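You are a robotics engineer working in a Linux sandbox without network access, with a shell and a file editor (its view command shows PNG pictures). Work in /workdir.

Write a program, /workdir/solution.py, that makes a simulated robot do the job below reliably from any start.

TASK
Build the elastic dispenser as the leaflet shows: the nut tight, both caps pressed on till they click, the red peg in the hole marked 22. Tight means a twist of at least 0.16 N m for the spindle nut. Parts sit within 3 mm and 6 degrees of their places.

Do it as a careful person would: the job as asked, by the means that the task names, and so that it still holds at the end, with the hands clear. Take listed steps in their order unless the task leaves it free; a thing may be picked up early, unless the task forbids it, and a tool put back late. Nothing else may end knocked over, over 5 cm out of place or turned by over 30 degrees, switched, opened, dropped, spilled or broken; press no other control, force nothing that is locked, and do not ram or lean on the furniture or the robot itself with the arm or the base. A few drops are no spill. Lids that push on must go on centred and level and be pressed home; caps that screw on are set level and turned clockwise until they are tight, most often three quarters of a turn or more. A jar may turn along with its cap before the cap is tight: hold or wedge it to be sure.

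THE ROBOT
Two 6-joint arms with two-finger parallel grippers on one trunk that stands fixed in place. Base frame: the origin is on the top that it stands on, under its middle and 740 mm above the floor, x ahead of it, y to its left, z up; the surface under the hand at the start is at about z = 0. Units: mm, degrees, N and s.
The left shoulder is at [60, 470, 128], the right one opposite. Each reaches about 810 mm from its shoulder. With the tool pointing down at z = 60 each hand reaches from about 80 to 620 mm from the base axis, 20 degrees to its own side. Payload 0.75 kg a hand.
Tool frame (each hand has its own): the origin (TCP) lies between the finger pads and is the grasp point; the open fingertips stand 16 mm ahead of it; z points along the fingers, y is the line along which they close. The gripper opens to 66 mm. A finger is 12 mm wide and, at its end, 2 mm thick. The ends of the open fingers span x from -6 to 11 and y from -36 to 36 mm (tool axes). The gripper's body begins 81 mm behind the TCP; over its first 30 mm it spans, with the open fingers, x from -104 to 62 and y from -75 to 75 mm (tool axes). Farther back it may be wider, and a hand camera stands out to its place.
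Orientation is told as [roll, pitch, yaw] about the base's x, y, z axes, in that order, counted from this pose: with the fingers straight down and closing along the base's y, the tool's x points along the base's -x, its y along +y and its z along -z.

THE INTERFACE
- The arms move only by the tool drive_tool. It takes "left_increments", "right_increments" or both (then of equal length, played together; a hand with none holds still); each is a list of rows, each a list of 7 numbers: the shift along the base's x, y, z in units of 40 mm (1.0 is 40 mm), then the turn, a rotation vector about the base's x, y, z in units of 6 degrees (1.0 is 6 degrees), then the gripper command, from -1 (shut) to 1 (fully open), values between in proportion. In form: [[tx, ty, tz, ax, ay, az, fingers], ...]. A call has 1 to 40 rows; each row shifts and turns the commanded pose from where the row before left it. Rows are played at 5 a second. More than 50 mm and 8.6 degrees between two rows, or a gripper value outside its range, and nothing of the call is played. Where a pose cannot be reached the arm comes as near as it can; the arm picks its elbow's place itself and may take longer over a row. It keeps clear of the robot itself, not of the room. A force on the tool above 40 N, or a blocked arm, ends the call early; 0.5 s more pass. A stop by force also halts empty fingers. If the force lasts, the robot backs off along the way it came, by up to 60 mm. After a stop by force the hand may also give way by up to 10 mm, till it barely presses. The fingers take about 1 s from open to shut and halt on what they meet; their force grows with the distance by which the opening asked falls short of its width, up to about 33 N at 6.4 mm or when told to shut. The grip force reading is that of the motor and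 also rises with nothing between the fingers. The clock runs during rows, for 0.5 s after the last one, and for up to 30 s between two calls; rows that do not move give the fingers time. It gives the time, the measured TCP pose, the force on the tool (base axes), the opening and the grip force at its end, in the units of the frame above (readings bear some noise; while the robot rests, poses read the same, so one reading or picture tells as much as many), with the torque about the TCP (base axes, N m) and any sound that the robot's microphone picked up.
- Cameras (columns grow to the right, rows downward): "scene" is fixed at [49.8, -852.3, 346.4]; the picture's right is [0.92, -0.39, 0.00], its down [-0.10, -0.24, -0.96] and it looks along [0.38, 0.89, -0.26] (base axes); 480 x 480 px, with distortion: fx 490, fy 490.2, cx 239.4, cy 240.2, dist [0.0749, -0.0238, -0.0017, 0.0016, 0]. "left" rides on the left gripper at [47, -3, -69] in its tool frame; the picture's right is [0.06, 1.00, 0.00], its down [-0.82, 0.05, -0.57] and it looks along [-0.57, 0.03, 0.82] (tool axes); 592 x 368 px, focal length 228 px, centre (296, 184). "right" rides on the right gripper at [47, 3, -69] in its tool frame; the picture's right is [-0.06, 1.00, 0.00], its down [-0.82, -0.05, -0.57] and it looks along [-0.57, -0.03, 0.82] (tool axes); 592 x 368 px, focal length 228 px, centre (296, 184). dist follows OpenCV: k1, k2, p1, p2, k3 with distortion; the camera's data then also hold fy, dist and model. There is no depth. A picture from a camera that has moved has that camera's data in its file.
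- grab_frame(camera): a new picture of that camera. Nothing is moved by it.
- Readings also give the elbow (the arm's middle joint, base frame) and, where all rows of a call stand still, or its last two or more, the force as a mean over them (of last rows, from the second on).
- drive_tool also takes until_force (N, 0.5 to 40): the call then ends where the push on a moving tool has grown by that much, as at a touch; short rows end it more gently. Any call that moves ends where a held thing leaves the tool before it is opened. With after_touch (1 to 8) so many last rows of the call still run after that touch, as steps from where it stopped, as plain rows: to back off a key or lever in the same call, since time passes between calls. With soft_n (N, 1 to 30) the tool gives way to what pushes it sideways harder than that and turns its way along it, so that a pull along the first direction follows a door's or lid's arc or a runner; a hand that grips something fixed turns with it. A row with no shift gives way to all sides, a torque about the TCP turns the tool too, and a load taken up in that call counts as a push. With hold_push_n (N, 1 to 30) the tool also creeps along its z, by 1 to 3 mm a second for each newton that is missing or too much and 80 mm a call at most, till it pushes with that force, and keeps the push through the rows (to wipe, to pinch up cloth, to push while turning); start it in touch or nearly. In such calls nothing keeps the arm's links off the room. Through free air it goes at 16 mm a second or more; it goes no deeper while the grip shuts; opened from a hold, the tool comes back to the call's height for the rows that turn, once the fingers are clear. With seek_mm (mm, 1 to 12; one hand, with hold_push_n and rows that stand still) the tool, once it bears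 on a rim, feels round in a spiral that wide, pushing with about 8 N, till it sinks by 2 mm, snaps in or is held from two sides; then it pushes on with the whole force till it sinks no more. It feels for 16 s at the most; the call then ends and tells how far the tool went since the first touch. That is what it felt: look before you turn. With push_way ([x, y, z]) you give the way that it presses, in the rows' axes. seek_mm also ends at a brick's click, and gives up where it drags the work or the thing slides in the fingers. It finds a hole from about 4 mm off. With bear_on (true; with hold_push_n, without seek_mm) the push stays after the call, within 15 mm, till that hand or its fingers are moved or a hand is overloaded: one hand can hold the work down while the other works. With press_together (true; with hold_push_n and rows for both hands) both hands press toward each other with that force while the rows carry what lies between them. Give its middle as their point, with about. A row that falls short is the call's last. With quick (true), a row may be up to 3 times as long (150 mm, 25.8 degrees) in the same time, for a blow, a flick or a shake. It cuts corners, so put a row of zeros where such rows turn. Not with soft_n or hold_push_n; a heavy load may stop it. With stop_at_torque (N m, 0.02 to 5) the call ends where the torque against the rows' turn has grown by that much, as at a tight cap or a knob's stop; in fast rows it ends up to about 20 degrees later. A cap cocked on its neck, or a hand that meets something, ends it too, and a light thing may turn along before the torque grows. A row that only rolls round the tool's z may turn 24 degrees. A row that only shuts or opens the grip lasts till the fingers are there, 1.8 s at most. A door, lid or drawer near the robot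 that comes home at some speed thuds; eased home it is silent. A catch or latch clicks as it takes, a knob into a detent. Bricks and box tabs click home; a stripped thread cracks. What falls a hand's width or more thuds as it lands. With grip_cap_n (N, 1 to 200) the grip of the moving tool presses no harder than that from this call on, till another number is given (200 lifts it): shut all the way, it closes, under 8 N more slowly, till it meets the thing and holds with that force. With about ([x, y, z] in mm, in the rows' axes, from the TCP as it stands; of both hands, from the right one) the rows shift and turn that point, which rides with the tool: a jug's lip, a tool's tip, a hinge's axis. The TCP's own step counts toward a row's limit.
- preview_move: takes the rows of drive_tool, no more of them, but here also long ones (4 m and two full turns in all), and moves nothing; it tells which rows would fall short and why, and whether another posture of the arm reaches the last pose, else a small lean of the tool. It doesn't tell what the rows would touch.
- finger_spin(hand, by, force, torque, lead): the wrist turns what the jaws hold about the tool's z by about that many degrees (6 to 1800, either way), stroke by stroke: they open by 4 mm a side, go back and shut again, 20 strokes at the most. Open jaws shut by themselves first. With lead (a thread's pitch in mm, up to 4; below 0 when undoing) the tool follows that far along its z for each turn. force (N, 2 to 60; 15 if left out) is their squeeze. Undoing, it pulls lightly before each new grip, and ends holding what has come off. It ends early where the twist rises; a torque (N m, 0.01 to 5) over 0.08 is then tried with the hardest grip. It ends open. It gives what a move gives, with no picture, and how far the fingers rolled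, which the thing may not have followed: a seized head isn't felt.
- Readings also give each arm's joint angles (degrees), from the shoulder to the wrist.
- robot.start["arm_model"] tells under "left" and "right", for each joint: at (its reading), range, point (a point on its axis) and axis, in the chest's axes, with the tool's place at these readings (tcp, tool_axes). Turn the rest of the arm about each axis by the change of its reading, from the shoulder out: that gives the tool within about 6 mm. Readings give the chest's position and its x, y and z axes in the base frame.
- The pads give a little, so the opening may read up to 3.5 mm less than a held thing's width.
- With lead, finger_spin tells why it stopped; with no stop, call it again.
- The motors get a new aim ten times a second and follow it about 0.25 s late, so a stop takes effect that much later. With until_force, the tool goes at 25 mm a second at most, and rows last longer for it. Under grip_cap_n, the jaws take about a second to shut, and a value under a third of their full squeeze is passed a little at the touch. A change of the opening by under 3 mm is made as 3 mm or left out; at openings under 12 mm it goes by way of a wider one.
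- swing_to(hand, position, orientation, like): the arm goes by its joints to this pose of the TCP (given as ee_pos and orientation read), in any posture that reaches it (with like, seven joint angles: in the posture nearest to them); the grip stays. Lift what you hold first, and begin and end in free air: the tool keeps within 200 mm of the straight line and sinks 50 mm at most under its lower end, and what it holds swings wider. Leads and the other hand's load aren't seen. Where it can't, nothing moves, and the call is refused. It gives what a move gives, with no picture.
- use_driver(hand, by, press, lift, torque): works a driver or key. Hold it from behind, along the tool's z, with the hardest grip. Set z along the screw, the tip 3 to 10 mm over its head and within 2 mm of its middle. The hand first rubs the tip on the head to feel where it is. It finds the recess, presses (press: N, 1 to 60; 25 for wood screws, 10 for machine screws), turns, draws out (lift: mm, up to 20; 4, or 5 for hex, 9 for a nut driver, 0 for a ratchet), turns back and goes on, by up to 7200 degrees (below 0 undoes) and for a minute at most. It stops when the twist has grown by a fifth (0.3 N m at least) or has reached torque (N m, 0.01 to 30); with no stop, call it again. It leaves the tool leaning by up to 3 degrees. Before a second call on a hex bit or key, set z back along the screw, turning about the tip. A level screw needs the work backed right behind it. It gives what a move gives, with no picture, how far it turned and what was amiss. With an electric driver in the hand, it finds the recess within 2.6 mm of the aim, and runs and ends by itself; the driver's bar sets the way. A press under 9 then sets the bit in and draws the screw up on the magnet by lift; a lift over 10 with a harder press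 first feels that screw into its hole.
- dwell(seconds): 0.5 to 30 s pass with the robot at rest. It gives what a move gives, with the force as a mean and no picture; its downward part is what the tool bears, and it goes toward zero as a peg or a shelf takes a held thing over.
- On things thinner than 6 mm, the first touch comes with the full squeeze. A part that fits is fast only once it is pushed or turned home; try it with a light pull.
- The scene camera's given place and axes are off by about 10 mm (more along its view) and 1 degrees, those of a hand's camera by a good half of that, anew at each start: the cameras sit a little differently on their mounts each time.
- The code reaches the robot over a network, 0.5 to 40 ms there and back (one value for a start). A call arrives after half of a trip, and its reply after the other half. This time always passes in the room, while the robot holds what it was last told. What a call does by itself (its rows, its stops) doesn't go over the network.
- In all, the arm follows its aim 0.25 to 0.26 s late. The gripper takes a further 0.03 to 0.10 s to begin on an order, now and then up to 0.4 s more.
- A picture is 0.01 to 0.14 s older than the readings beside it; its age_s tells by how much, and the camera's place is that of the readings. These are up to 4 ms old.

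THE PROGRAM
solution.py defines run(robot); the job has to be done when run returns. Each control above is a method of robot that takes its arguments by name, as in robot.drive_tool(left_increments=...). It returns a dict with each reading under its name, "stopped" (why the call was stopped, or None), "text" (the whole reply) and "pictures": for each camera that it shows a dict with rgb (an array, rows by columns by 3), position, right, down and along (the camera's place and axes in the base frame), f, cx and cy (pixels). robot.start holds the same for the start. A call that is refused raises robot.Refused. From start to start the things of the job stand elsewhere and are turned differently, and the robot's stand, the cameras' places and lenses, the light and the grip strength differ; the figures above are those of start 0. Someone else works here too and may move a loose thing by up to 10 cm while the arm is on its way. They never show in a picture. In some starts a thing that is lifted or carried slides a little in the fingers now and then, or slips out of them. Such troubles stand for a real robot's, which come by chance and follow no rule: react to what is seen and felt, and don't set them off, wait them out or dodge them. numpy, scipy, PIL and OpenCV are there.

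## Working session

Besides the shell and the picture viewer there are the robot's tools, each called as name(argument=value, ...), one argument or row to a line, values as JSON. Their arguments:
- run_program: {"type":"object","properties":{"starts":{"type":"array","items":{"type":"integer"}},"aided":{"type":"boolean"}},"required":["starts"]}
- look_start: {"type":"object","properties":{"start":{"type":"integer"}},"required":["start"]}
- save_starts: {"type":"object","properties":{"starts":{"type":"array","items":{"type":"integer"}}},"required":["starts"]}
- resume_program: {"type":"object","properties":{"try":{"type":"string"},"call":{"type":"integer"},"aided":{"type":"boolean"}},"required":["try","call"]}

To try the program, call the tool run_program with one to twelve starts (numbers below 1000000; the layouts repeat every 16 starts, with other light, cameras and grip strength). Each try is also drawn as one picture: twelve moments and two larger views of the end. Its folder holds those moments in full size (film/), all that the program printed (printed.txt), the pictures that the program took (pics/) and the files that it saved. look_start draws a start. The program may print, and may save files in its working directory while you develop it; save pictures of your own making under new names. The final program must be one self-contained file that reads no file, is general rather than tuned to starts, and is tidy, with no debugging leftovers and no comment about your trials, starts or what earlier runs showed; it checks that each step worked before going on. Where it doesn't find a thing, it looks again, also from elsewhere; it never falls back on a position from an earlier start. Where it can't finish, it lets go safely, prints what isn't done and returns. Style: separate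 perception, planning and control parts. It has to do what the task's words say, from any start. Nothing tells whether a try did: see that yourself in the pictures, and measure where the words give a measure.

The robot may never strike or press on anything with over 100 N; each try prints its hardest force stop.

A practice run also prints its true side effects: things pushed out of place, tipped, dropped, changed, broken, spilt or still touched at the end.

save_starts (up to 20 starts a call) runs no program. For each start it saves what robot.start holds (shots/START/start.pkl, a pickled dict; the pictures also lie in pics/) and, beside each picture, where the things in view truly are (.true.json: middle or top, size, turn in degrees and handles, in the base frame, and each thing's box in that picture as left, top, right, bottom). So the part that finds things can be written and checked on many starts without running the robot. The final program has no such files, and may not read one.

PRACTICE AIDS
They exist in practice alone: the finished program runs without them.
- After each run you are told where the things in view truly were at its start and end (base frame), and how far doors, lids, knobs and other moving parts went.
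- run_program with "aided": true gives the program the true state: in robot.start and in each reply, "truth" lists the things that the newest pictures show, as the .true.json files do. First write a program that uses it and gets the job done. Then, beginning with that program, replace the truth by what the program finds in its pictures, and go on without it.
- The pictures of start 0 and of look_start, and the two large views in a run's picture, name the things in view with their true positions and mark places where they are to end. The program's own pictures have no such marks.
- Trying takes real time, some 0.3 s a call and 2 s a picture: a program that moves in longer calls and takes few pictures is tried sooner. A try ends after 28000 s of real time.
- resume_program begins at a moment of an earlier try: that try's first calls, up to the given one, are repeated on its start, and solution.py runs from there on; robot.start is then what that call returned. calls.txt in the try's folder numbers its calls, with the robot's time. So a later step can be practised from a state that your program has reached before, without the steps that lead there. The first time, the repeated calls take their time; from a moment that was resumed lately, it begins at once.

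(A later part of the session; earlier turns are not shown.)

View /workdir/tmp/m.png

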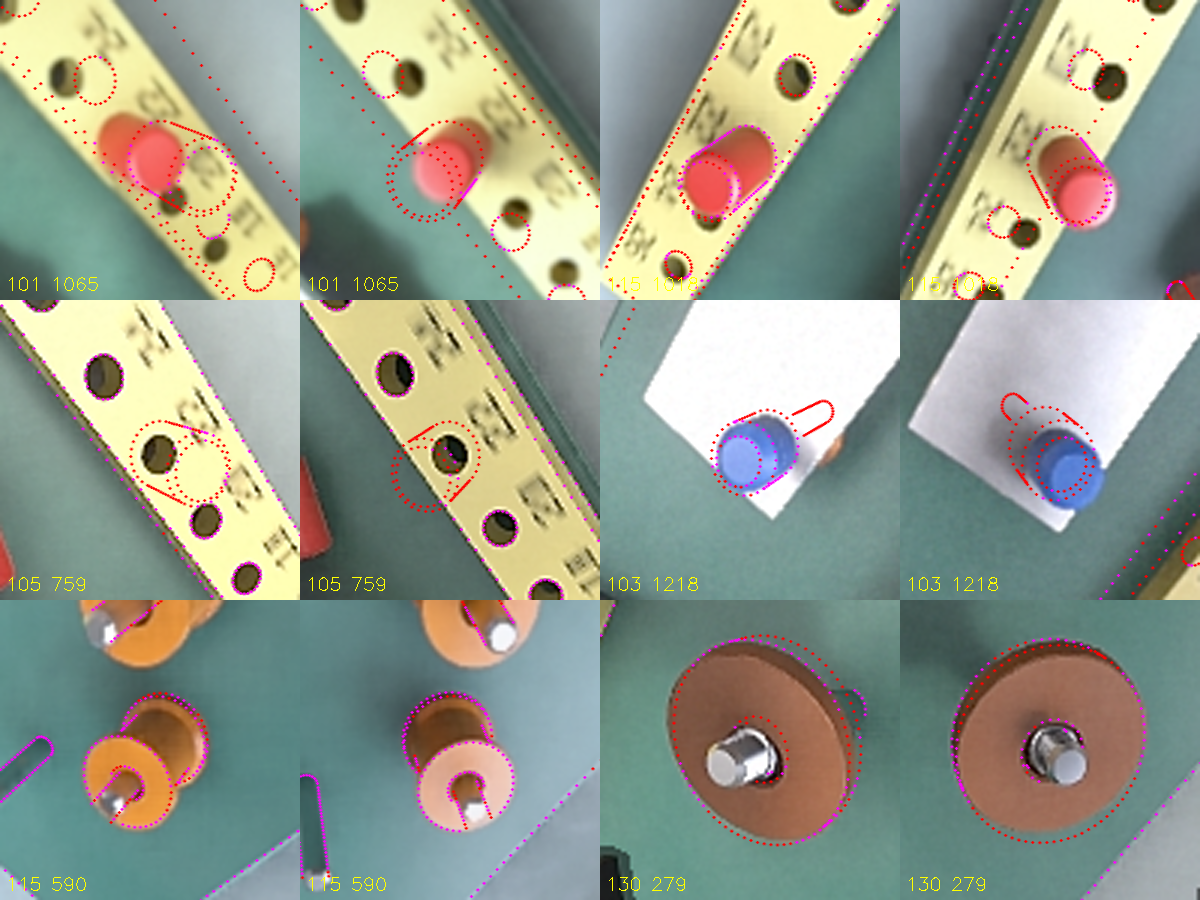

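```bash
cd /workdir && wc -l src/*.py && cat build.py && ls tmp runs | head -120
```

```text
   15 src/00_head.py
   91 src/10_geometry.py
   56 src/15_kinematics.py
  143 src/20_shapes.py
   71 src/21_kit.py
   55 src/22_hand.py
  170 src/30_vision.py
  168 src/32_calibration.py
  186 src/40_parts.py
   80 src/45_scene.py
  300 src/50_planning.py
  177 src/60_arm.py
  496 src/70_job.py
 2008 total
import glob,sys,re
final='--final' in sys.argv
parts=[open(f).read().rstrip('\n') for f in sorted(glob.glob('/workdir/src/*.py'))]
text='\n\n\n'.join(parts)+'\n'
if final: text=''.join(l for l in text.splitlines(True) if not l.rstrip().endswith('#D'))
for extra in sys.argv[1:]:
    if not extra.startswith('--'): text+='\n\n'+open(extra).read()
compile(text,'solution.py','exec')
open('/workdir/solution.py','w').write(text)
runs:
002_start0
003_start7
004_start0
005_start0
005_start6
006_start1
006_start7
007_start1
008_start0
008_start7
009_start0
010_start3
011_start3
012_start20
012_start3
013_start3
014_start17
014_start19
014_start21
014_start23
014_start34
014_start36
014_start38
014_start44
015_start0
016_start0
017_start0
018_start0
019_start0
020_start0
021_start0
022_start0
022_start17
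022_start34
023_start0
023_start22
024_start0
024_start22
025_start22
026_start101
026_start102
026_start103
026_start105
026_start113
026_start115
026_start124
026_start130

tmp:
C.pkl
M.pkl
V.pkl
V2.pkl
__pycache__
a.txt
arm0.py
arm1.py
arm2.py
b.txt
b1.py
b2.py
b3.py
b4.py
b5.py
ba0.py
ba1.py
ba2.py
ba3.py
c1.py
c2.py
c3.py
c4.py
c5.py
c6.py
cfg.py
d1.py
d2.py
dbg.py
dev.py
ed.py
fing0.py
fing1.py
fing2.py
fing3.py
id1.py
id1a.py
id2.py
id3.py
kv.py
m.png
m2.png
mont.py
n1.py
o1
o2
p1.py
p2.py
p3.py
p4.py
pl1.py
pv.py
r0.py
r1.py
res.sh
rf.py
rf2.py
s1.py
s2.py
sag.py
sag2.py
sight_026_start101.pkl
sight_026_start102.pkl
sight_026_start103.pkl
sight_026_start105.pkl
sight_026_start113.pkl
sight_026_start115.pkl
sight_026_start124.pkl
sight_026_start130.pkl
src_v1
```

```bash
cd /workdir && cat src/00_head.py src/10_geometry.py src/15_kinematics.py src/20_shapes.py
```

```text
"""Builds the elastic dispenser in the order of its leaflet."""

from collections import namedtuple
from itertools import islice, product

import cv2
import numpy as np
from scipy.ndimage import distance_transform_edt, gaussian_filter1d
from scipy.optimize import least_squares
from scipy.spatial.transform import Rotation


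class Trouble(Exception):
    """A step did not go as it should."""

# ----------------------------------------------------------------------------
# Geometry helpers (4 x 4 poses, mm and radians unless a name says degrees)
# ----------------------------------------------------------------------------

UP = np.array([0.0, 0.0, 1.0])
# Maps of the table share these cells; rows run along x.
CELL = 2.0
GRID = np.float32(np.stack(np.meshgrid(np.arange(20, 780, CELL), np.arange(-660, 660, CELL), 0, indexing="ij"), -1))[:, :, 0]


def cell_of(points):
    index = np.round((points[..., :2] - GRID[0, 0, :2]) / CELL).astype(int)
    return tuple(np.moveaxis(np.clip(index, 0, np.array(GRID.shape[:2]) - 1), -1, 0))


def unit(v):
    v = np.asarray(v, float)
    return v / np.maximum(np.linalg.norm(v, axis=-1, keepdims=True), 1e-12)


def turn(rotvec):
    return cv2.Rodrigues(np.asarray(rotvec, float))[0]


def turn_of(R):
    return Rotation.from_matrix(R).as_rotvec()


def turn_z(degrees):
    return turn(UP * np.radians(degrees))


def turn_between(a, b):
    """The smallest rotation that takes direction a to direction b."""
    a, b = unit(a), unit(b)
    axis = np.cross(a, b)
    if np.linalg.norm(axis) < 1e-9:
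        return np.eye(3) if a @ b > 0 else turn(np.pi * unit(np.cross(a, [0.6, 0.8, 0.1])))
    return turn(unit(axis) * np.arctan2(np.linalg.norm(axis), a @ b))


def pose(R=None, p=(0, 0, 0)):
    T = np.eye(4)
    if R is not None:
        T[:3, :3] = R
    T[:3, 3] = p
    return T


def inverse(T):
    return pose(T[:3, :3].T, -T[:3, :3].T @ T[:3, 3])


def apply(T, points):
    return np.asarray(points, float) @ T[:3, :3].T + T[:3, 3]


def shifted(T, offset):
    return pose(T[:3, :3], T[:3, 3] + offset)


def small(x):
    """The pose for a shift x[:3] and a rotation vector x[3:]."""
    return pose(turn(x[3:]), x[:3])


def offset_of(T):
    return np.r_[T[:3, 3], turn_of(T[:3, :3])]


def bearing(v):
    return np.degrees(np.arctan2(v[1], v[0]))


def heading(degrees):
    return np.array([np.cos(np.radians(degrees)), np.sin(np.radians(degrees)), 0.0])


def wrap(degrees):
    return (degrees + 180.0) % 360.0 - 180.0


def angle_between(a, b):
    return np.degrees(np.arccos(np.clip(unit(a) @ unit(b), -1, 1)))


def gap(a, b):
    """The level distance between two points."""
    return float(np.hypot(a[0] - b[0], a[1] - b[1]))


# ----------------------------------------------------------------------------
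# Kinematics of one arm (joint angles in degrees, shoulder to wrist)
# ----------------------------------------------------------------------------

SIDES = ("left", "right")
UPPER_ARM = np.array([60.0, 0.0, 300.0])
FOREARM = 300.0
WRIST_TO_TOOL = 199.7
TOOL_DOWN = np.diag([-1.0, 1.0, -1.0])
TOOL_IN_WRIST = np.array([[0.0, 0.0, 1.0], [0.0, 1.0, 0.0], [-1.0, 0.0, 0.0]])


def tool_turn(yaw, tilt=0.0):
    """The tool pointing down and leaning its fingers by tilt toward the bearing yaw."""
    return turn_z(yaw) @ turn([0, -np.radians(tilt), 0]) @ TOOL_DOWN


class Kinematics:
    def __init__(self, side):
        self.sign = 1.0 if side == "right" else -1.0
        self.shoulder = np.array([60.0, -470.0 * self.sign, 128.0])

    def forward(self, joints):
        swing, shoulder, elbow, roll, pitch, spin = np.radians(joints)
        upper = turn([0, 0, self.sign * swing]) @ turn([0, shoulder, 0])
        fore = upper @ turn([0, elbow - np.pi / 2, 0])
        hand = fore @ turn([self.sign * roll, 0, 0]) @ turn([0, pitch, 0]) @ turn([self.sign * spin, 0, 0])
        point = self.shoulder + upper @ UPPER_ARM + FOREARM * fore[:, 0] + WRIST_TO_TOOL * hand[:, 0]
        return pose(hand @ TOOL_IN_WRIST, point)

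    def wrist(self, tool):
        return tool[:3, 3] - WRIST_TO_TOOL * tool[:3, 2] - self.shoulder

    def stretch(self, tool):
        """The distance from the shoulder to the wrist."""
        return float(np.linalg.norm(self.wrist(tool)))

    def sag(self, joints):
        """How far the joints give under the arm's own weight."""
        return np.array([0.0, 0.1 + 0.0027 * np.hypot(*self.wrist(self.forward(joints))[:2]), 0.6, 0.0, -0.3, 0.0])

    def backward(self, tool):
        """The joint angles with the elbow up and the wrist bent down."""
        wrist, upper = self.wrist(tool), np.linalg.norm(UPPER_ARM)
        span = min(np.linalg.norm(wrist), upper + FOREARM - 0.5)
        crook = np.arctan2(UPPER_ARM[0], UPPER_ARM[2])
        bend = np.arccos((span ** 2 - upper ** 2 - FOREARM ** 2) / (2 * upper * FOREARM))
        lean = np.arctan2(np.hypot(*wrist[:2]), wrist[2])
        shoulder = lean - np.arctan2(FOREARM * np.sin(bend), upper + FOREARM * np.cos(bend)) - crook
        swing, elbow = np.arctan2(wrist[1], wrist[0]), bend + crook
        fore = turn([0, 0, swing]) @ turn([0, shoulder + elbow - np.pi / 2, 0])
        M = fore.T @ tool[:3, :3] @ TOOL_IN_WRIST.T
        roll, pitch, spin = np.arctan2(M[1, 0], -M[2, 0]), np.arccos(np.clip(M[0, 0], -1, 1)), np.arctan2(M[0, 1], M[0, 2])
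        return np.degrees([self.sign * swing, shoulder, elbow, self.sign * roll, pitch, self.sign * spin])


# ----------------------------------------------------------------------------
# Shapes: the kit's parts as cylinders, boxes and holes, each in its own frame
# ----------------------------------------------------------------------------

class Solid:
    """What cylinders and boxes share: a colour class and a test for rays."""

    def blocks(self, points, eye, margin):
        """Which of the sight lines from the points to the eye pass through the solid."""
        near, far = self.span(points, eye - points, margin)
        return (np.maximum(near, 0.0) < np.minimum(far, 1.0))

    @staticmethod
    def slab(start, step, low, high):
        step = np.where(np.abs(step) < 1e-9, 1e-9, step)
        a, b = (low - start) / step, (high - start) / step
        return np.minimum(a, b), np.maximum(a, b)


def circle_edge(centre, radius):
    angles = np.linspace(0, 2 * np.pi, int(np.clip(4 * round(radius), 24, 120)), endpoint=False)
    out = np.c_[np.cos(angles), np.sin(angles), 0 * angles]
    return centre + radius * out, np.cross(UP, out), out


def line_edge(a, b, out, step):
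    count = max(2, int(round(np.linalg.norm(b - a)) / step))
    share = (np.arange(count)[:, None] + 1.0) / (count + 1)
    return a + share * (b - a), np.tile(unit(b - a), (count, 1)), np.tile(out, (count, 1))


class Cylinder(Solid):
    def __init__(self, radius, low, high, colour, at=(0, 0), rims="tb", sides=True):
        self.radius, self.low, self.high, self.colour = radius, low, high, colour
        self.at, self.rims, self.sides = np.array([at[0], at[1], 0.0]), rims, sides
        rim = circle_edge(self.at, radius)[0]
        self.corners = np.r_[rim + UP * low, rim + UP * high]

    def span(self, start, step, margin):
        near, far = self.slab(start[:, 2], step[:, 2], self.low - margin, self.high + margin)
        p, d = (start - self.at)[:, :2], step[:, :2]
        a, b = np.maximum((d * d).sum(1), 1e-9), (p * d).sum(1)
        square = b * b - a * ((p * p).sum(1) - (self.radius + margin) ** 2)
        root = np.sqrt(np.maximum(square, 0))
        return np.maximum(near, (-b - root) / a), np.minimum(far, (-b + root) / a)

    def edges(self, eye):
        for rim, height in (("t", self.high), ("b", self.low)):
            if rim in self.rims:
                yield circle_edge(self.at + UP * height, self.radius)
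        distance = gap(eye, self.at)
        if self.sides and self.high - self.low > 3.5 and distance > 1.5 * self.radius:
            for side in (-1, 1):
                out = heading(bearing(eye - self.at) + side * np.degrees(np.arccos(self.radius / distance)))
                foot = self.at + self.radius * out
                yield line_edge(foot + UP * self.low, foot + UP * self.high, out, 1.5)


class Box(Solid):
    def __init__(self, low, high, colour, step=3.0, foot=True):
        self.low, self.high = np.array(low, float), np.array(high, float)
        self.colour, self.step, self.foot = colour, step, foot
        self.corners = np.array(list(product(*zip(self.low, self.high))))

    def span(self, start, step, margin):
        near, far = self.slab(start, step, self.low - margin, self.high + margin)
        return near.max(1), far.min(1)

    def edges(self, eye):
        (x0, y0, z0), (x1, y1, z1) = self.low, self.high
        corners = np.array([[x0, y0, 0], [x1, y0, 0], [x1, y1, 0], [x0, y1, 0]])
        for k in range(4):
            a, b = corners[k], corners[(k + 1) % 4]
            out = unit(np.cross(b - a, UP))
            for height in (z1, z0)[:1 + self.foot]:
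                yield line_edge(a + UP * height, b + UP * height, out, self.step)


class Hole:
    """The mouth of a bore; it faces up, or down where facing is -1. With a depth it can be seen through."""

    def __init__(self, radius, height, at=(0, 0), facing=1, dark=True, depth=0):
        self.radius, self.centre = radius, np.array([at[0], at[1], height], float)
        self.facing, self.dark, self.depth = facing, dark, depth

    def edges(self, eye):
        """The rim, and what shows of the far rim, drawn in the mouth's plane."""
        over = (eye[2] - self.centre[2]) * self.facing
        if over > 0:
            yield circle_edge(self.centre, self.radius)
        if over > 0 and self.depth:
            share = self.depth / (over + self.depth)
            middle = self.centre + share * (eye - self.centre) * (1, 1, 0)
            points, tangents, out = circle_edge(middle, (1 - share) * self.radius)
            within = np.linalg.norm(points - self.centre, axis=1) < self.radius - 1
            yield points[within], tangents[within], out[within]


class Shape:
    """Solids and holes; of the colours named as rounded only the outlines count."""

    def __init__(self, solids, holes=(), rounded=()):
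        self.solids, self.holes, self.rounded = list(solids), list(holes), rounded
        self.colours = sorted({solid.colour for solid in self.solids})
        self.corners = np.concatenate([solid.corners for solid in self.solids])
        self.height = self.corners[:, 2].max()
        self.radius = np.hypot(*self.corners[:, :2].T).max()

    def blocks(self, points, eye, margin, colour=None):
        hit = np.zeros(len(points), bool)
        for solid in self.solids:
            if colour in (None, solid.colour):
                hit |= solid.blocks(points, eye, margin)
        return hit

    def edges(self, eye):
        """Edge samples for an eye: points, tangents, outward ways, cues and which are in sight.

        The cue says what the picture has to show there: the solid's colour ending (an
        outline), a dark hole, or any step at all (a crease).
        """
        rows = []
        for solid in self.solids:
            for points, tangents, out in solid.edges(eye):
                rows.append((points, tangents, out, np.full(len(points), solid.colour, object)))
        for hole in self.holes:
            for points, tangents, out in hole.edges(eye):
                rows.append((points, tangents, out, np.full(len(points), "dark" if hole.dark else "crease", object)))
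        points, tangents, out, cues = (np.concatenate(column) for column in zip(*rows))
        sight = unit(eye - points)
        seen = ~self.blocks(points + 0.3 * sight, eye, -0.02)
        across = unit(np.cross(tangents, sight))
        across *= np.sign((across * out).sum(1) + 1e-9)[:, None]
        for colour in self.colours:
            own = np.flatnonzero(cues == colour)
            beside = points[own] + 0.7 * across[own] - 400 * sight[own]
            inside = own[self.blocks(beside, eye, 0.0, colour)]
            cues[inside] = "crease"
            if colour in self.rounded:
                seen[inside] = False
        return points, tangents, across, cues, seen
```

```bash
cd /workdir && cat src/21_kit.py src/22_hand.py
```

```text
# The base's frame lies under its middle; u runs along the rule from 0 to 26, v away from it.
PLATE_TOP = 14.0
RULE_TOP = 28.0
SPINDLE = np.array([-90.0, 19.0, 0.0])
SPINDLE_TOP = 74.0
PINS = np.array([[45.0, 13.0, 0.0], [75.0, 35.0, 0.0], [105.0, 13.0, 0.0]])
PIN_TOP = 55.0
RULE_HOLES = {mark: np.array([10.0 * mark - 135.0, -52.0, 0.0]) for mark in (18, 20, 22, 24, 26)}

BASE = Shape(
    [Box((-154.6, -74.5, 0), (154.6, 74.5, 13.2), "green", foot=False),
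     Box((-145.05, -70.1, PLATE_TOP), (145.05, -43.9, RULE_TOP), "warm"),
     Cylinder(4.9, PLATE_TOP, 62, "dark", SPINDLE, rims="b"),
     Cylinder(3.7, 62, SPINDLE_TOP, "dark", SPINDLE, rims="", sides=False)]
    + [Cylinder(2.84, PLATE_TOP, PIN_TOP - 2, "dark", pin, rims="b") for pin in PINS],
    [Hole(4.12, RULE_TOP, at) for at in RULE_HOLES.values()], rounded=("green",))

# The board's frame lies on the table under its middle, with x away from the robot.
BOARD_TOP = 12.0
BOARD_HALF = np.array([290.0, 360.0])
LEAFLET_FOOT, LEAFLET_HALF_WIDTH, LEAFLET_SLOPE = 86.0, 210.0, 1.38
BOARD = Shape(
    [Box((*-BOARD_HALF, 0), (*BOARD_HALF, BOARD_TOP), "blue", step=10, foot=False),
     Box((0, -135, BOARD_TOP), (30, -105, 27), "warm", foot=False)]
    + [Box((x - 2, 111, BOARD_TOP), (x + 2, 159, 20), "warm", foot=False) for x in (6.5, 24.5)]
    + [Box((-254, y - 3, BOARD_TOP), (-190, y + 3, 24), "warm", foot=False) for y in (-271, -239)],
    [Hole(4.3, 27, (15, -120))])

# A kind of part: its shape; its hue against the board's (logarithms of red to green and of
# green to blue); its width between the fingers and the height at which they take it;
# and, in the base's frame, its seats and the height at which its close fit begins.
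Kind = namedtuple("Kind", "name shape hue width grip seats entry")

WASHER = Kind(
    "brake washer", Shape([Cylinder(18.75, 0, 6, "warm")],
                          [Hole(6.1, 6, dark=False, depth=6), Hole(6.1, 0, facing=-1, dark=False, depth=6)]),
    (0.41, 0.23), 38.0, 4.6, [SPINDLE + 14 * UP], 62.0)
TURNTABLE = Kind(
    "turntable", Shape([Cylinder(52, 0, 3, "dark", rims="t", sides=False), Cylinder(10.9, 3, 41, "dark")],
                       [Hole(5.9, 41)]),
    (0.03, -0.01), 21.8, 27.0, [SPINDLE + 20 * UP], 62.0)
ROLL = Kind(
    "elastic roll", Shape([Cylinder(47, 0, 13, "blue"), Cylinder(16.8, 13, 34, "warm")], [Hole(12.4, 34)]),
    (-0.07, -0.31), 33.6, 24.0, [SPINDLE + 23 * UP], 61.0)
COVER = Kind(
    "reel cover", Shape([Cylinder(52, 0, 3, "white", rims="t", sides=False), Cylinder(23.9, 3, 20, "white")],
                        [Hole(18.3, 20)]),
    (0.06, 0.01), 47.8, 13.0, [SPINDLE + 36 * UP], 57.0)
NUT = Kind(
    "spindle nut", Shape([Cylinder(20.6, 6, 16, "dark"), Cylinder(10, 0, 6, "dark", rims="", sides=False)],
                         [Hole(4.2, 16)]),
    (0.04, -0.05), 41.2, 10.5, [SPINDLE + 61.5 * UP], SPINDLE_TOP)
ROLLER = Kind(
    "guide roller", Shape([Cylinder(10.95, 0, 2, "warm", sides=False), Cylinder(8.9, 2, 22, "warm", rims=""),
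                           Cylinder(10.95, 22, 24, "warm", rims="t", sides=False)],
                          [Hole(4.15, 24), Hole(4.15, 0, facing=-1)]),
    (0.55, 0.62), 21.9, 12.0, [pin + 14 * UP for pin in PINS], PIN_TOP)
BRIDGE_MIDDLE = np.array([75.0, 24.0, 0.0])
BRIDGE = Kind(
    "bridge plate", Shape([Box((-42.8, -22, 0), (42.8, 22, 5), "metal", step=2, foot=False)],
                          [Hole(3.6, 5, pin - BRIDGE_MIDDLE, dark=False) for pin in PINS]),
    (0.06, 0.0), 44.0, 4.6, [BRIDGE_MIDDLE + 38 * UP], PIN_TOP)
CAP = Kind(
    "pin cap", Shape([Cylinder(7.45, 0, 14.3, "blue"), Cylinder(5, 14.3, 17, "blue", rims="t", sides=False)],
                     [Hole(3.4, 0, facing=-1)]),
    (-0.32, -0.52), 14.9, 9.0, [pin + 44 * UP for pin in PINS[::2]], PIN_TOP)
PEG = Kind(
    "red peg", Shape([Cylinder(7, 12.2, 34.5, "red"), Cylinder(4, 0, 12.2, "red", rims="b"),
                      Cylinder(5.7, 34.5, 36, "red", rims="t", sides=False)]),
    (0.82, 0.05), 14.0, 23.5, [RULE_HOLES[22] + 16 * UP], RULE_TOP)
LEAFLET_ORDER = (WASHER, TURNTABLE, ROLL, COVER, NUT, ROLLER, BRIDGE, CAP, PEG)
# The hand, in the tool's frame; a finger's y counts outward from its pad.
FULL_OPEN = 66.0
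GRIP_POINT = np.array([2.5, 0.0, 10.0])
FINGERTIPS = pose(p=(3.0, 0.0, 15.7))
FINGER_EDGES = (((7.13, -0.07, 15.64), (-1.43, -0.12, 15.59), (0, -1, 1), 8),
                ((-1.43, -0.12, 15.59), (-18.08, 4.5, -30), (-1, -1, 0), 40),
                ((8.41, 1.86, 15.64), (15.54, 17.33, -20), (1, 1, 0), 30))
FINGER_HULLS = (np.array([(7.2, -0.1, 15.7), (-1.5, -0.1, 15.7), (8.5, 1.9, 15.7), (-1.5, 1.9, 15.7),
                          (15.6, 17.4, -20), (-18.1, 4.5, -30), (17.5, 6.5, -36), (18, 24, -36),
                          (-28, 7, -58), (-28, 30, -58)]),
                np.array([(19, 6.5, -36), (19, 90, -36), (20, 6.5, -59), (22, 90, -59), (-28, 7, -58)]))


def both_fingers(points, opening):
    return [(np.asarray(points, float) + [0, opening / 2, 0]) * [1, side, 1] for side in (1, -1)]


def hand_points(opening):
    """Points on the outside of fingers, camera and gripper; those far from the tips have room added."""
    sections = np.array([(15.7, -1.5, 8.5, 0, 2), (-20, -15.5, 16.6, 3, 18.5), (-36, -22, 20, 4, 26),
                         (-58, -31, 23, 5, 38), (-76, -33, 25, 0, 46)])
    finger = []
    for z in np.r_[15.7:0:-2, 0:-76:-5]:
        x0, x1, y0, y1 = (np.interp(-z, -sections[:, 0], column) for column in sections.T[1:])
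        finger += list(product(np.linspace(x0, x1, 5), np.linspace(y0, y1, 3), [z]))
    camera = product(np.linspace(30, 67, 6), np.linspace(-26, 26, 7), (-54, -76))
    body = product(np.linspace(-108, 66, 18), np.linspace(-79, 79, 16), (-77,))
    back = product((-108, -60, 0, 66), np.linspace(-79, 79, 7), (-115, -170))
    return np.concatenate(both_fingers(finger, opening) + [list(camera), list(body), list(back)])


def camera_mount(side):
    """Where a hand's camera is meant to sit."""
    sign = 1.0 if side == "left" else -1.0
    along = unit([-0.574, 0.0345 * sign, 0.818])
    down = unit(np.cross(along, [0.06 * sign, 0.998, 0.0]))
    return pose(np.c_[np.cross(down, along), down, along], [47.0, -3.0 * sign, -68.5])


class FingerOutline:
    """The edges of the fingers that their own camera sees, as a shape to be fitted."""

    def __init__(self, opening):
        rows = []
        for start, end, out, count in FINGER_EDGES:
            for (a, b), side in zip(both_fingers([start, end], opening), (1, -1)):
                points = a + np.linspace(0.1, 0.9, count)[:, None] * (b - a)
                rows.append((points, np.tile(unit(b - a), (count, 1)), np.tile(unit(out) * [1, side, 1], (count, 1))))
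        self.rows = [np.concatenate(column) for column in zip(*rows)]

    def edges(self, eye):
        count = len(self.rows[0])
        return (*self.rows, np.full(count, "dark", object), np.ones(count, bool))
```

```bash
cd /workdir && cat src/30_vision.py src/32_calibration.py
```

```text
# ----------------------------------------------------------------------------
# Perception: colours, edges and the fit of a shape to pictures
# ----------------------------------------------------------------------------

GAMMA = 2.2
# What sets a colour off from its surroundings, as weights of the logarithms of red, green and blue.
TINTS = {"warm": (1, 0, -1), "blue": (-1, 0, 1), "green": (-1, 1, 0), "red": (1, -1, 0),
         "dark": (-1 / 3, -1 / 3, -1 / 3), "white": (1 / 3, 1 / 3, 1 / 3)}


def ramp(value, low, high):
    return np.clip((value - low) / (high - low), 0.0, 1.0)


def log_colour(rgb):
    return np.log(rgb + 12.0)


class View:
    """One picture with the pose of its camera (x right, y down, z ahead)."""

    def __init__(self, picture, camera):
        self.picture = picture
        self.rgb = np.asarray(picture["rgb"], np.float32)
        self.light = (self.rgb / 255) ** GAMMA
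        self.focal = float(picture["f"])
        self.centre = np.array([picture["cx"], picture["cy"]], float) - 0.5
        self.camera = camera
        self.free = np.zeros(self.rgb.shape[:2], np.uint8)
        self.free[4:-4, 4:-4] = 1

    def pixels_of(self, local):
        return local[..., :2] / np.maximum(local[..., 2:], 1.0) * self.focal + self.centre

    def project(self, points):
        return self.pixels_of(apply(inverse(self.camera), points))

    def on_level(self, pixels, height):
        """Where the pixels' rays meet a level plane."""
        rays = (np.asarray(pixels) - self.centre) / self.focal @ self.camera[:3, :2].T + self.camera[:3, 2]
        return self.camera[:3, 3] + rays * (height - self.camera[2, 3]) / np.minimum(rays[..., 2:], -1e-3)

    def tint(self, colour):
        return log_colour(cv2.GaussianBlur(self.rgb, (0, 0), 0.8)) @ np.float32(TINTS[colour])

    def blobs(self, colour, smallest, largest, step=0.08):
        """Pixel lists of the patches that a tint sets off at any of many levels."""
        tint = self.tint(colour)
        shown = tint[self.free > 0]
        for level in np.arange(np.percentile(shown, 25), shown.max(), step):
            _, labels, stats, _ = cv2.connectedComponentsWithStats(((tint > level) & (self.free > 0)).astype(np.uint8))
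            for label in 1 + np.flatnonzero((stats[1:, 4] > smallest) & (stats[1:, 4] < largest)):
                left, top, width, height, _ = stats[label]
                yield np.argwhere(labels[top:top + height, left:left + width] == label)[:, ::-1] + (left, top)

    def from_above(self, height):
        """The picture as a map of a level plane, and how much each cell of it is worth."""
        rays = GRID + np.float32(height * UP - self.camera[:3, 3])
        local = rays @ np.float32(self.camera[:3, :3])
        pixels, square = self.pixels_of(local), (rays * rays).sum(2)
        shown = cv2.erode(self.sample(self.free, pixels) * (local[..., 2] > 30), np.ones((3, 3)))
        worth = shown * ramp(-rays[..., 2] / np.sqrt(square), 0.5, 0.75) * (9e4 / square) ** 2
        return log_colour(self.sample(self.rgb, pixels)), np.float32(worth)

    def shows(self, pixels):
        height, width = self.free.shape
        u, v = np.clip(np.round(np.atleast_2d(pixels)), 0, [width - 1, height - 1]).astype(int).T
        return self.free[v, u] > 0

    def sees(self, points):
        return self.shows(self.project(points)) & ((points - self.camera[:3, 3]) @ self.camera[:3, 2] > 30)

    def colours(self, points):
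        return log_colour(self.sample(self.rgb, self.project(points)[None])[0]) if len(points) else np.zeros((0, 3))

    @staticmethod
    def sample(image, pixels):
        pixels = np.asarray(pixels, np.float32)
        return cv2.remap(image, pixels[..., 0], pixels[..., 1], cv2.INTER_LINEAR,
                         borderMode=cv2.BORDER_REPLICATE)

    def find_edges(self, pixels, normals, cues, reach):
        """Searches along the normals; gives each edge's distance (px) and a trust from 0 to 1."""
        steps = np.arange(-np.ceil(reach) - 3, np.ceil(reach) + 3.01, 0.5)
        line = pixels[:, None] + steps[None, :, None] * normals[:, None]
        aside = 0.8 * normals[:, None, ::-1] * [1, -1]
        light = sum(self.sample(self.light, line + k * aside) for k in (-1, 0, 1)) / 3
        light = gaussian_filter1d(light, 1.0, axis=1, mode="nearest")
        slope = np.linalg.norm(np.gradient(light, 0.5, axis=1), axis=2)
        profile = 255 * light ** (1 / GAMMA)
        contrast = np.linalg.norm(np.gradient(profile, 0.5, axis=1), axis=2) / (profile.mean(2) + 40)
        change = np.roll(log_colour(profile), 3, axis=1) - np.roll(log_colour(profile), -3, axis=1)
        gate = np.full(slope.shape, 0.6)
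        for cue in set(cues) & set(TINTS):
            gate[cues == cue] = np.maximum(ramp(change[cues == cue] @ TINTS[cue], 0.03, 0.25), 0.3 * (reach < 3))
        trust = gate * ramp(contrast, 0.02, 0.12)
        trust *= (slope >= np.roll(slope, 1, axis=1)) & (slope > np.roll(slope, -1, axis=1))
        trust *= np.abs(steps) <= reach + 0.25
        merit = trust * np.sqrt(contrast) * np.exp(-0.8 * (steps / reach) ** 2)
        rows, best = np.arange(len(pixels)), np.clip(merit.argmax(1), 1, len(steps) - 2)
        before, peak, after = (slope[rows, best + k] for k in (-1, 0, 1))
        fine = 0.25 * (before - after) / np.minimum(before - 2 * peak + after, -1e-6)
        return steps[best] + np.clip(fine, -0.25, 0.25), trust[rows, best]

    def edge_matches(self, shape, place, others, reach):
        """The shape's edge samples in sight, with where the picture has them."""
        to_camera = inverse(self.camera) @ place
        points, tangents, across, cues, seen = shape.edges(inverse(to_camera)[:3, 3])
        local = apply(to_camera, points)
        pixels = self.pixels_of(local)
        seen &= (local[:, 2] > 15) & self.shows(pixels)
        for other, other_place in others:
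            to_other = inverse(other_place)
            seen &= ~other.blocks(apply(to_other @ place, points) + 3.0 * unit(
                apply(to_other, self.camera[:3, 3]) - apply(to_other @ place, points)),
                apply(to_other, self.camera[:3, 3]), 1.0)
        index = np.flatnonzero(seen)
        if len(index) == 0:
            return None
        pixels, local = pixels[index], local[index]
        along = unit(self.pixels_of(local + 0.1 * tangents[index] @ to_camera[:3, :3].T) - pixels)
        outward = self.pixels_of(local + 0.1 * across[index] @ to_camera[:3, :3].T) - pixels
        normals = along[:, ::-1] * [1, -1]
        normals *= np.sign((normals * outward).sum(1))[:, None]
        distance, trust = self.find_edges(pixels, normals, cues[index], reach)
        return Matches(index, points[index], pixels + distance[:, None] * normals, normals, trust, cues[index])


Matches = namedtuple("Matches", "index points pixels normals trust cues")
Fit = namedtuple("Fit", "place support count spread weight")


def fit_shape(shape, views, guess, doubt, reaches=(6, 3, 2, 1.5), others=(), pivot=None, start=None):
    """Moves a shape from its guessed place until its edges lie on those of the pictures.

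    doubt gives the guess's standard deviations (3 in mm, 3 in degrees) in the frame pivot.
    The result tells the share of the edges that were found, their number, the remaining
    deviations (mm and radians) and the weight matrix of what the pictures alone say.
    """
    pivot = guess if pivot is None else pivot
    in_pivot = inverse(pivot) @ guess
    prior = np.diag(1 / np.r_[doubt[:3], np.radians(doubt[3:])] ** 2)
    moved = np.eye(4) if start is None else inverse(pivot) @ start @ inverse(in_pivot)
    found, total, weight = 0.0, 0, np.zeros((6, 6))
    for reach in reaches:
        matched = [(view, view.edge_matches(shape, pivot @ moved @ in_pivot, others, reach)) for view in views]
        for scale in (0.6, 0.4, 0.3, 0.3):
            weight, pull, found, total = np.zeros((6, 6)), np.zeros(6), 0.0, 0
            for view, match in matched:
                if match is None:
                    continue
                to_camera = inverse(view.camera) @ pivot
                points = apply(moved @ in_pivot, match.points)
                local = apply(to_camera, points)
                error = ((view.pixels_of(local) - match.pixels) * match.normals).sum(1)
                depth = np.maximum(local[:, 2:], 1.0)
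                slope = np.c_[match.normals, -(match.normals * local[:, :2]).sum(1) / depth[:, 0]]
                slope = (slope * view.focal / depth) @ to_camera[:3, :3]
                jacobian = np.c_[slope, np.cross(points - moved[:3, 3], slope)]
                share = match.trust / (1 + (error / (scale * reach)) ** 2) / max(1.0, reach / 2) ** 2
                weight += (jacobian.T * share) @ jacobian
                pull += jacobian.T @ (share * error)
                found += ((match.trust > 0.15) & (np.abs(error) < np.maximum(1.0, 0.5 * view.focal / depth[:, 0]))).sum()
                total += len(error)
            step = -np.linalg.solve(weight + prior, pull + prior @ offset_of(moved))
            moved = pose(turn(step[3:]) @ moved[:3, :3], moved[:3, 3] + step[:3])
    spread = np.sqrt(np.diag(np.linalg.inv(weight + prior)))
    return Fit(pivot @ moved @ in_pivot, found / max(total, 1), int(found), spread, weight)


# ----------------------------------------------------------------------------
# Perception: the base, and where hands and cameras truly are
# ----------------------------------------------------------------------------

DEGREES = np.array([1, 1, 1, *np.radians([1, 1, 1])])


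def base_guesses(view):
    """Rough places of the base, from patches like its yellow rule with the green plate beside them."""
    green, guesses = view.tint("green"), []
    for pixels in view.blobs("warm", 600, 20000):
        centre, size, angle = cv2.minAreaRect(view.on_level(pixels, BOARD_TOP + RULE_TOP - 2)[:, :2].astype(np.float32))
        if not (130 < max(size) < 350 and 16 < min(size) < 55):
            continue
        turns = [pose(turn_z(angle + 90 * (size[1] > size[0]) + half), [*centre, BOARD_TOP]) for half in (0, 180)]
        beside = [(u, v, PLATE_TOP) for u in (-40, 0, 40) for v in (35, 50)]
        place = max(turns, key=lambda place: np.median(view.sample(green, view.project(apply(place, beside))[None])))
        missing = max(0.0, 145 - max(size) / 2)
        for along in ((0.0,) if missing < 20 else (-missing, missing)):
            guess = place @ pose(p=(along, 57, 0))
            if all(np.abs(guess - known)[:2, 3].max() > 12 or guess[:3, 0] @ known[:3, 0] < 0 for known in guesses):
                guesses.append(guess)
    return guesses


def fit_base(view, guess, doubt, others=(), pivot=None):
    """The base's fit in one view; its many parallel edges ask for a narrow search before wider ones."""
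    best = None
    for widest in (3, 6, 12, 20):
        reaches = [reach for reach in (20, 12, 8, 6, 3, 2, 1.5, 1.5) if reach <= widest]
        fit = fit_shape(BASE, [view], guess, doubt, reaches, others, pivot)
        best = fit if best is None or fit.support > best.support + 0.03 else best
        if best.support > 0.85:
            break
    return best


def find_base(view, expected=None):
    """The best fit of the base in one view, free in all six directions, or None."""
    doubt = (20, 20, 20, 5, 5, 5)
    fits = [fit_shape(BASE, [view], guess, doubt, (20, 12, 8, 5, 3, 2, 1.5, 1.5)) for guess in base_guesses(view)[:8]]
    fits += [] if expected is None else [fit_base(view, expected, doubt)]
    fits = [fit for fit in fits if fit.support > 0.6 and fit.count > 150 and abs(fit.place[2, 3] - BOARD_TOP) < 60
            and angle_between(fit.place[:3, 2], UP) < 16]
    return max(fits, key=lambda fit: fit.support * fit.count, default=None)


def flat_on_board(place):
    return pose(turn_z(bearing(place[:3, 0])), [*place[:2, 3], BOARD_TOP])


def whitener(weight, floor):
    """Scales the errors of a fit by what the picture tells, but trusts it no better than floor."""
    covariance = 2.0 * np.linalg.inv(weight + 1e-6 * np.eye(6)) + np.diag((floor * DEGREES) ** 2)
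    return np.linalg.cholesky(np.linalg.inv(covariance)).T


class Calibration:
    """The errors of each arm, and the base's place, from pictures of base and fingers.

    An arm's errors are its joints' offsets and the misplacements of its camera and of its shoulder.
    """

    DOUBT = np.array([(2.0, 0.5, 0.5, 3.0, 3.0, 3.0), (4.0, 4.0, 9.0, 0.6, 0.6, 0.6), (3.0, 3.0, 3.0, 0.5, 0.8, 0.1)])

    def __init__(self):
        self.chains = {side: Kinematics(side) for side in SIDES}
        self.greys = {side: np.zeros(3) for side in SIDES}
        self.forget()

    def forget(self):
        self.errors = {side: np.zeros((3, 6)) for side in SIDES}
        self.base = None
        self.base_sightings, self.finger_sightings = [], []

    def stand(self, side):
        shoulder = pose(p=self.chains[side].shoulder)
        return shoulder @ small(self.errors[side][2] * DEGREES) @ inverse(shoulder)

    def tool(self, side, joints):
        return self.stand(side) @ self.chains[side].forward(joints + self.errors[side][0])

    def joints(self, side, tool):
        """The readings at which the tool truly has this pose."""
        return self.chains[side].backward(inverse(self.stand(side)) @ tool) - self.errors[side][0]

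    def mount(self, side):
        return camera_mount(side) @ small(self.errors[side][1] * DEGREES)

    def learn(self, views):
        """Learns from views of the base by one empty, open hand; tells whether they were enough."""
        if not self.learn_fingers(views):
            return False
        left = [view for view in views if not self.learn_base(view)]
        left = [view for view in left if not self.learn_base(view)]
        misfits = [np.linalg.norm(misfit) for misfit in self.misfits()[0]]
        return len(views) - len(left) >= 4 and np.percentile(misfits, 75) < 9

    def learn_fingers(self, views):
        """Fits the fingers' outline; in the median of the pictures only they stay sharp."""
        side = views[0].side
        median = View(dict(views[0].picture, rgb=np.median([view.rgb for view in views], 0)), camera_mount(side))
        fits = [fit_shape(FingerOutline(views[0].opening), [median], np.eye(4), (5, 5, 8, 0.7, 0.7, 0.7),
                          reaches=(20, 12, 8, 5, 3, 2, 1.5), start=pose(p=median.camera[:3, :3] @ (across, 0, along)))
                for across in (-5, 0, 5) for along in (-12, 0, 12)]
        fit = max(fits, key=lambda fit: fit.support)
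        if fit.support < 0.85:
            return False
        scale = whitener(fit.weight, np.array([0.1, 0.1, 0.1, 0.15, 0.15, 0.15]))
        self.finger_sightings.append((side, inverse(median.camera) @ fit.place, scale))
        self.solve()
        return True

    def learn_base(self, view):
        """Fits the base in a view; tells whether it was found."""
        view.locate(self)
        fit = find_base(view, self.base)
        if fit is None:
            return False
        if self.base is None:
            self.base = flat_on_board(fit.place)
        scale = whitener(fit.weight, np.array([0.3, 0.3, 0.3, 0.1, 0.1, 0.1]))
        self.base_sightings.append((view.side, view.joints, inverse(view.camera) @ fit.place, scale))
        self.solve()
        return True

    def misfits(self):
        base = [scale @ offset_of(inverse(self.tool(side, joints) @ self.mount(side) @ seen) @ self.base)
                for side, joints, seen, scale in self.base_sightings]
        return base, [scale @ offset_of(inverse(self.mount(side) @ seen)) for side, seen, scale in self.finger_sightings]

    def solve(self):
        def residuals(x):
            errors = x[3:].reshape(2, 3, 6)
            self.errors = dict(zip(SIDES, errors))
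            if self.base is not None:
                self.base = pose(turn_z(x[2]), [x[0], x[1], BOARD_TOP])
            base, fingers = self.misfits()
            tamed = [misfit / (1 + misfit @ misfit / 40) ** 0.25 for misfit in base + fingers]
            return np.concatenate(tamed + [(errors / self.DOUBT).ravel(), 1e-3 * (x[:3] - place)])

        place = np.zeros(3) if self.base is None else np.r_[self.base[:2, 3], bearing(self.base[:3, 0])]
        start = np.concatenate([place] + [self.errors[side].ravel() for side in SIDES])
        residuals(least_squares(residuals, start, method="lm", xtol=1e-5, ftol=1e-4).x)


class HandView(View):
    """A picture of a hand camera, with the fingers masked out."""

    def __init__(self, picture, side, joints, opening, calibration):
        super().__init__(picture, None)
        self.side, self.joints, self.opening = side, joints, opening
        self.locate(calibration)

    def locate(self, calibration):
        """Places the camera as the calibration now has it."""
        mount, self.grey = calibration.mount(self.side), calibration.greys[self.side]
        self.tool = calibration.tool(self.side, self.joints)
        self.camera = self.tool @ mount
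        hidden = np.ones(self.free.shape, np.uint8)
        hidden[1:-1, 1:-1] = 0
        for hull in FINGER_HULLS:
            for finger in both_fingers(hull, self.opening):
                outline = self.pixels_of(apply(inverse(mount), finger))
                cv2.fillConvexPoly(hidden, cv2.convexHull(np.round(outline).astype(np.int32)), 1)
        self.free = 1 - cv2.dilate(hidden, np.ones((7, 7)))
```

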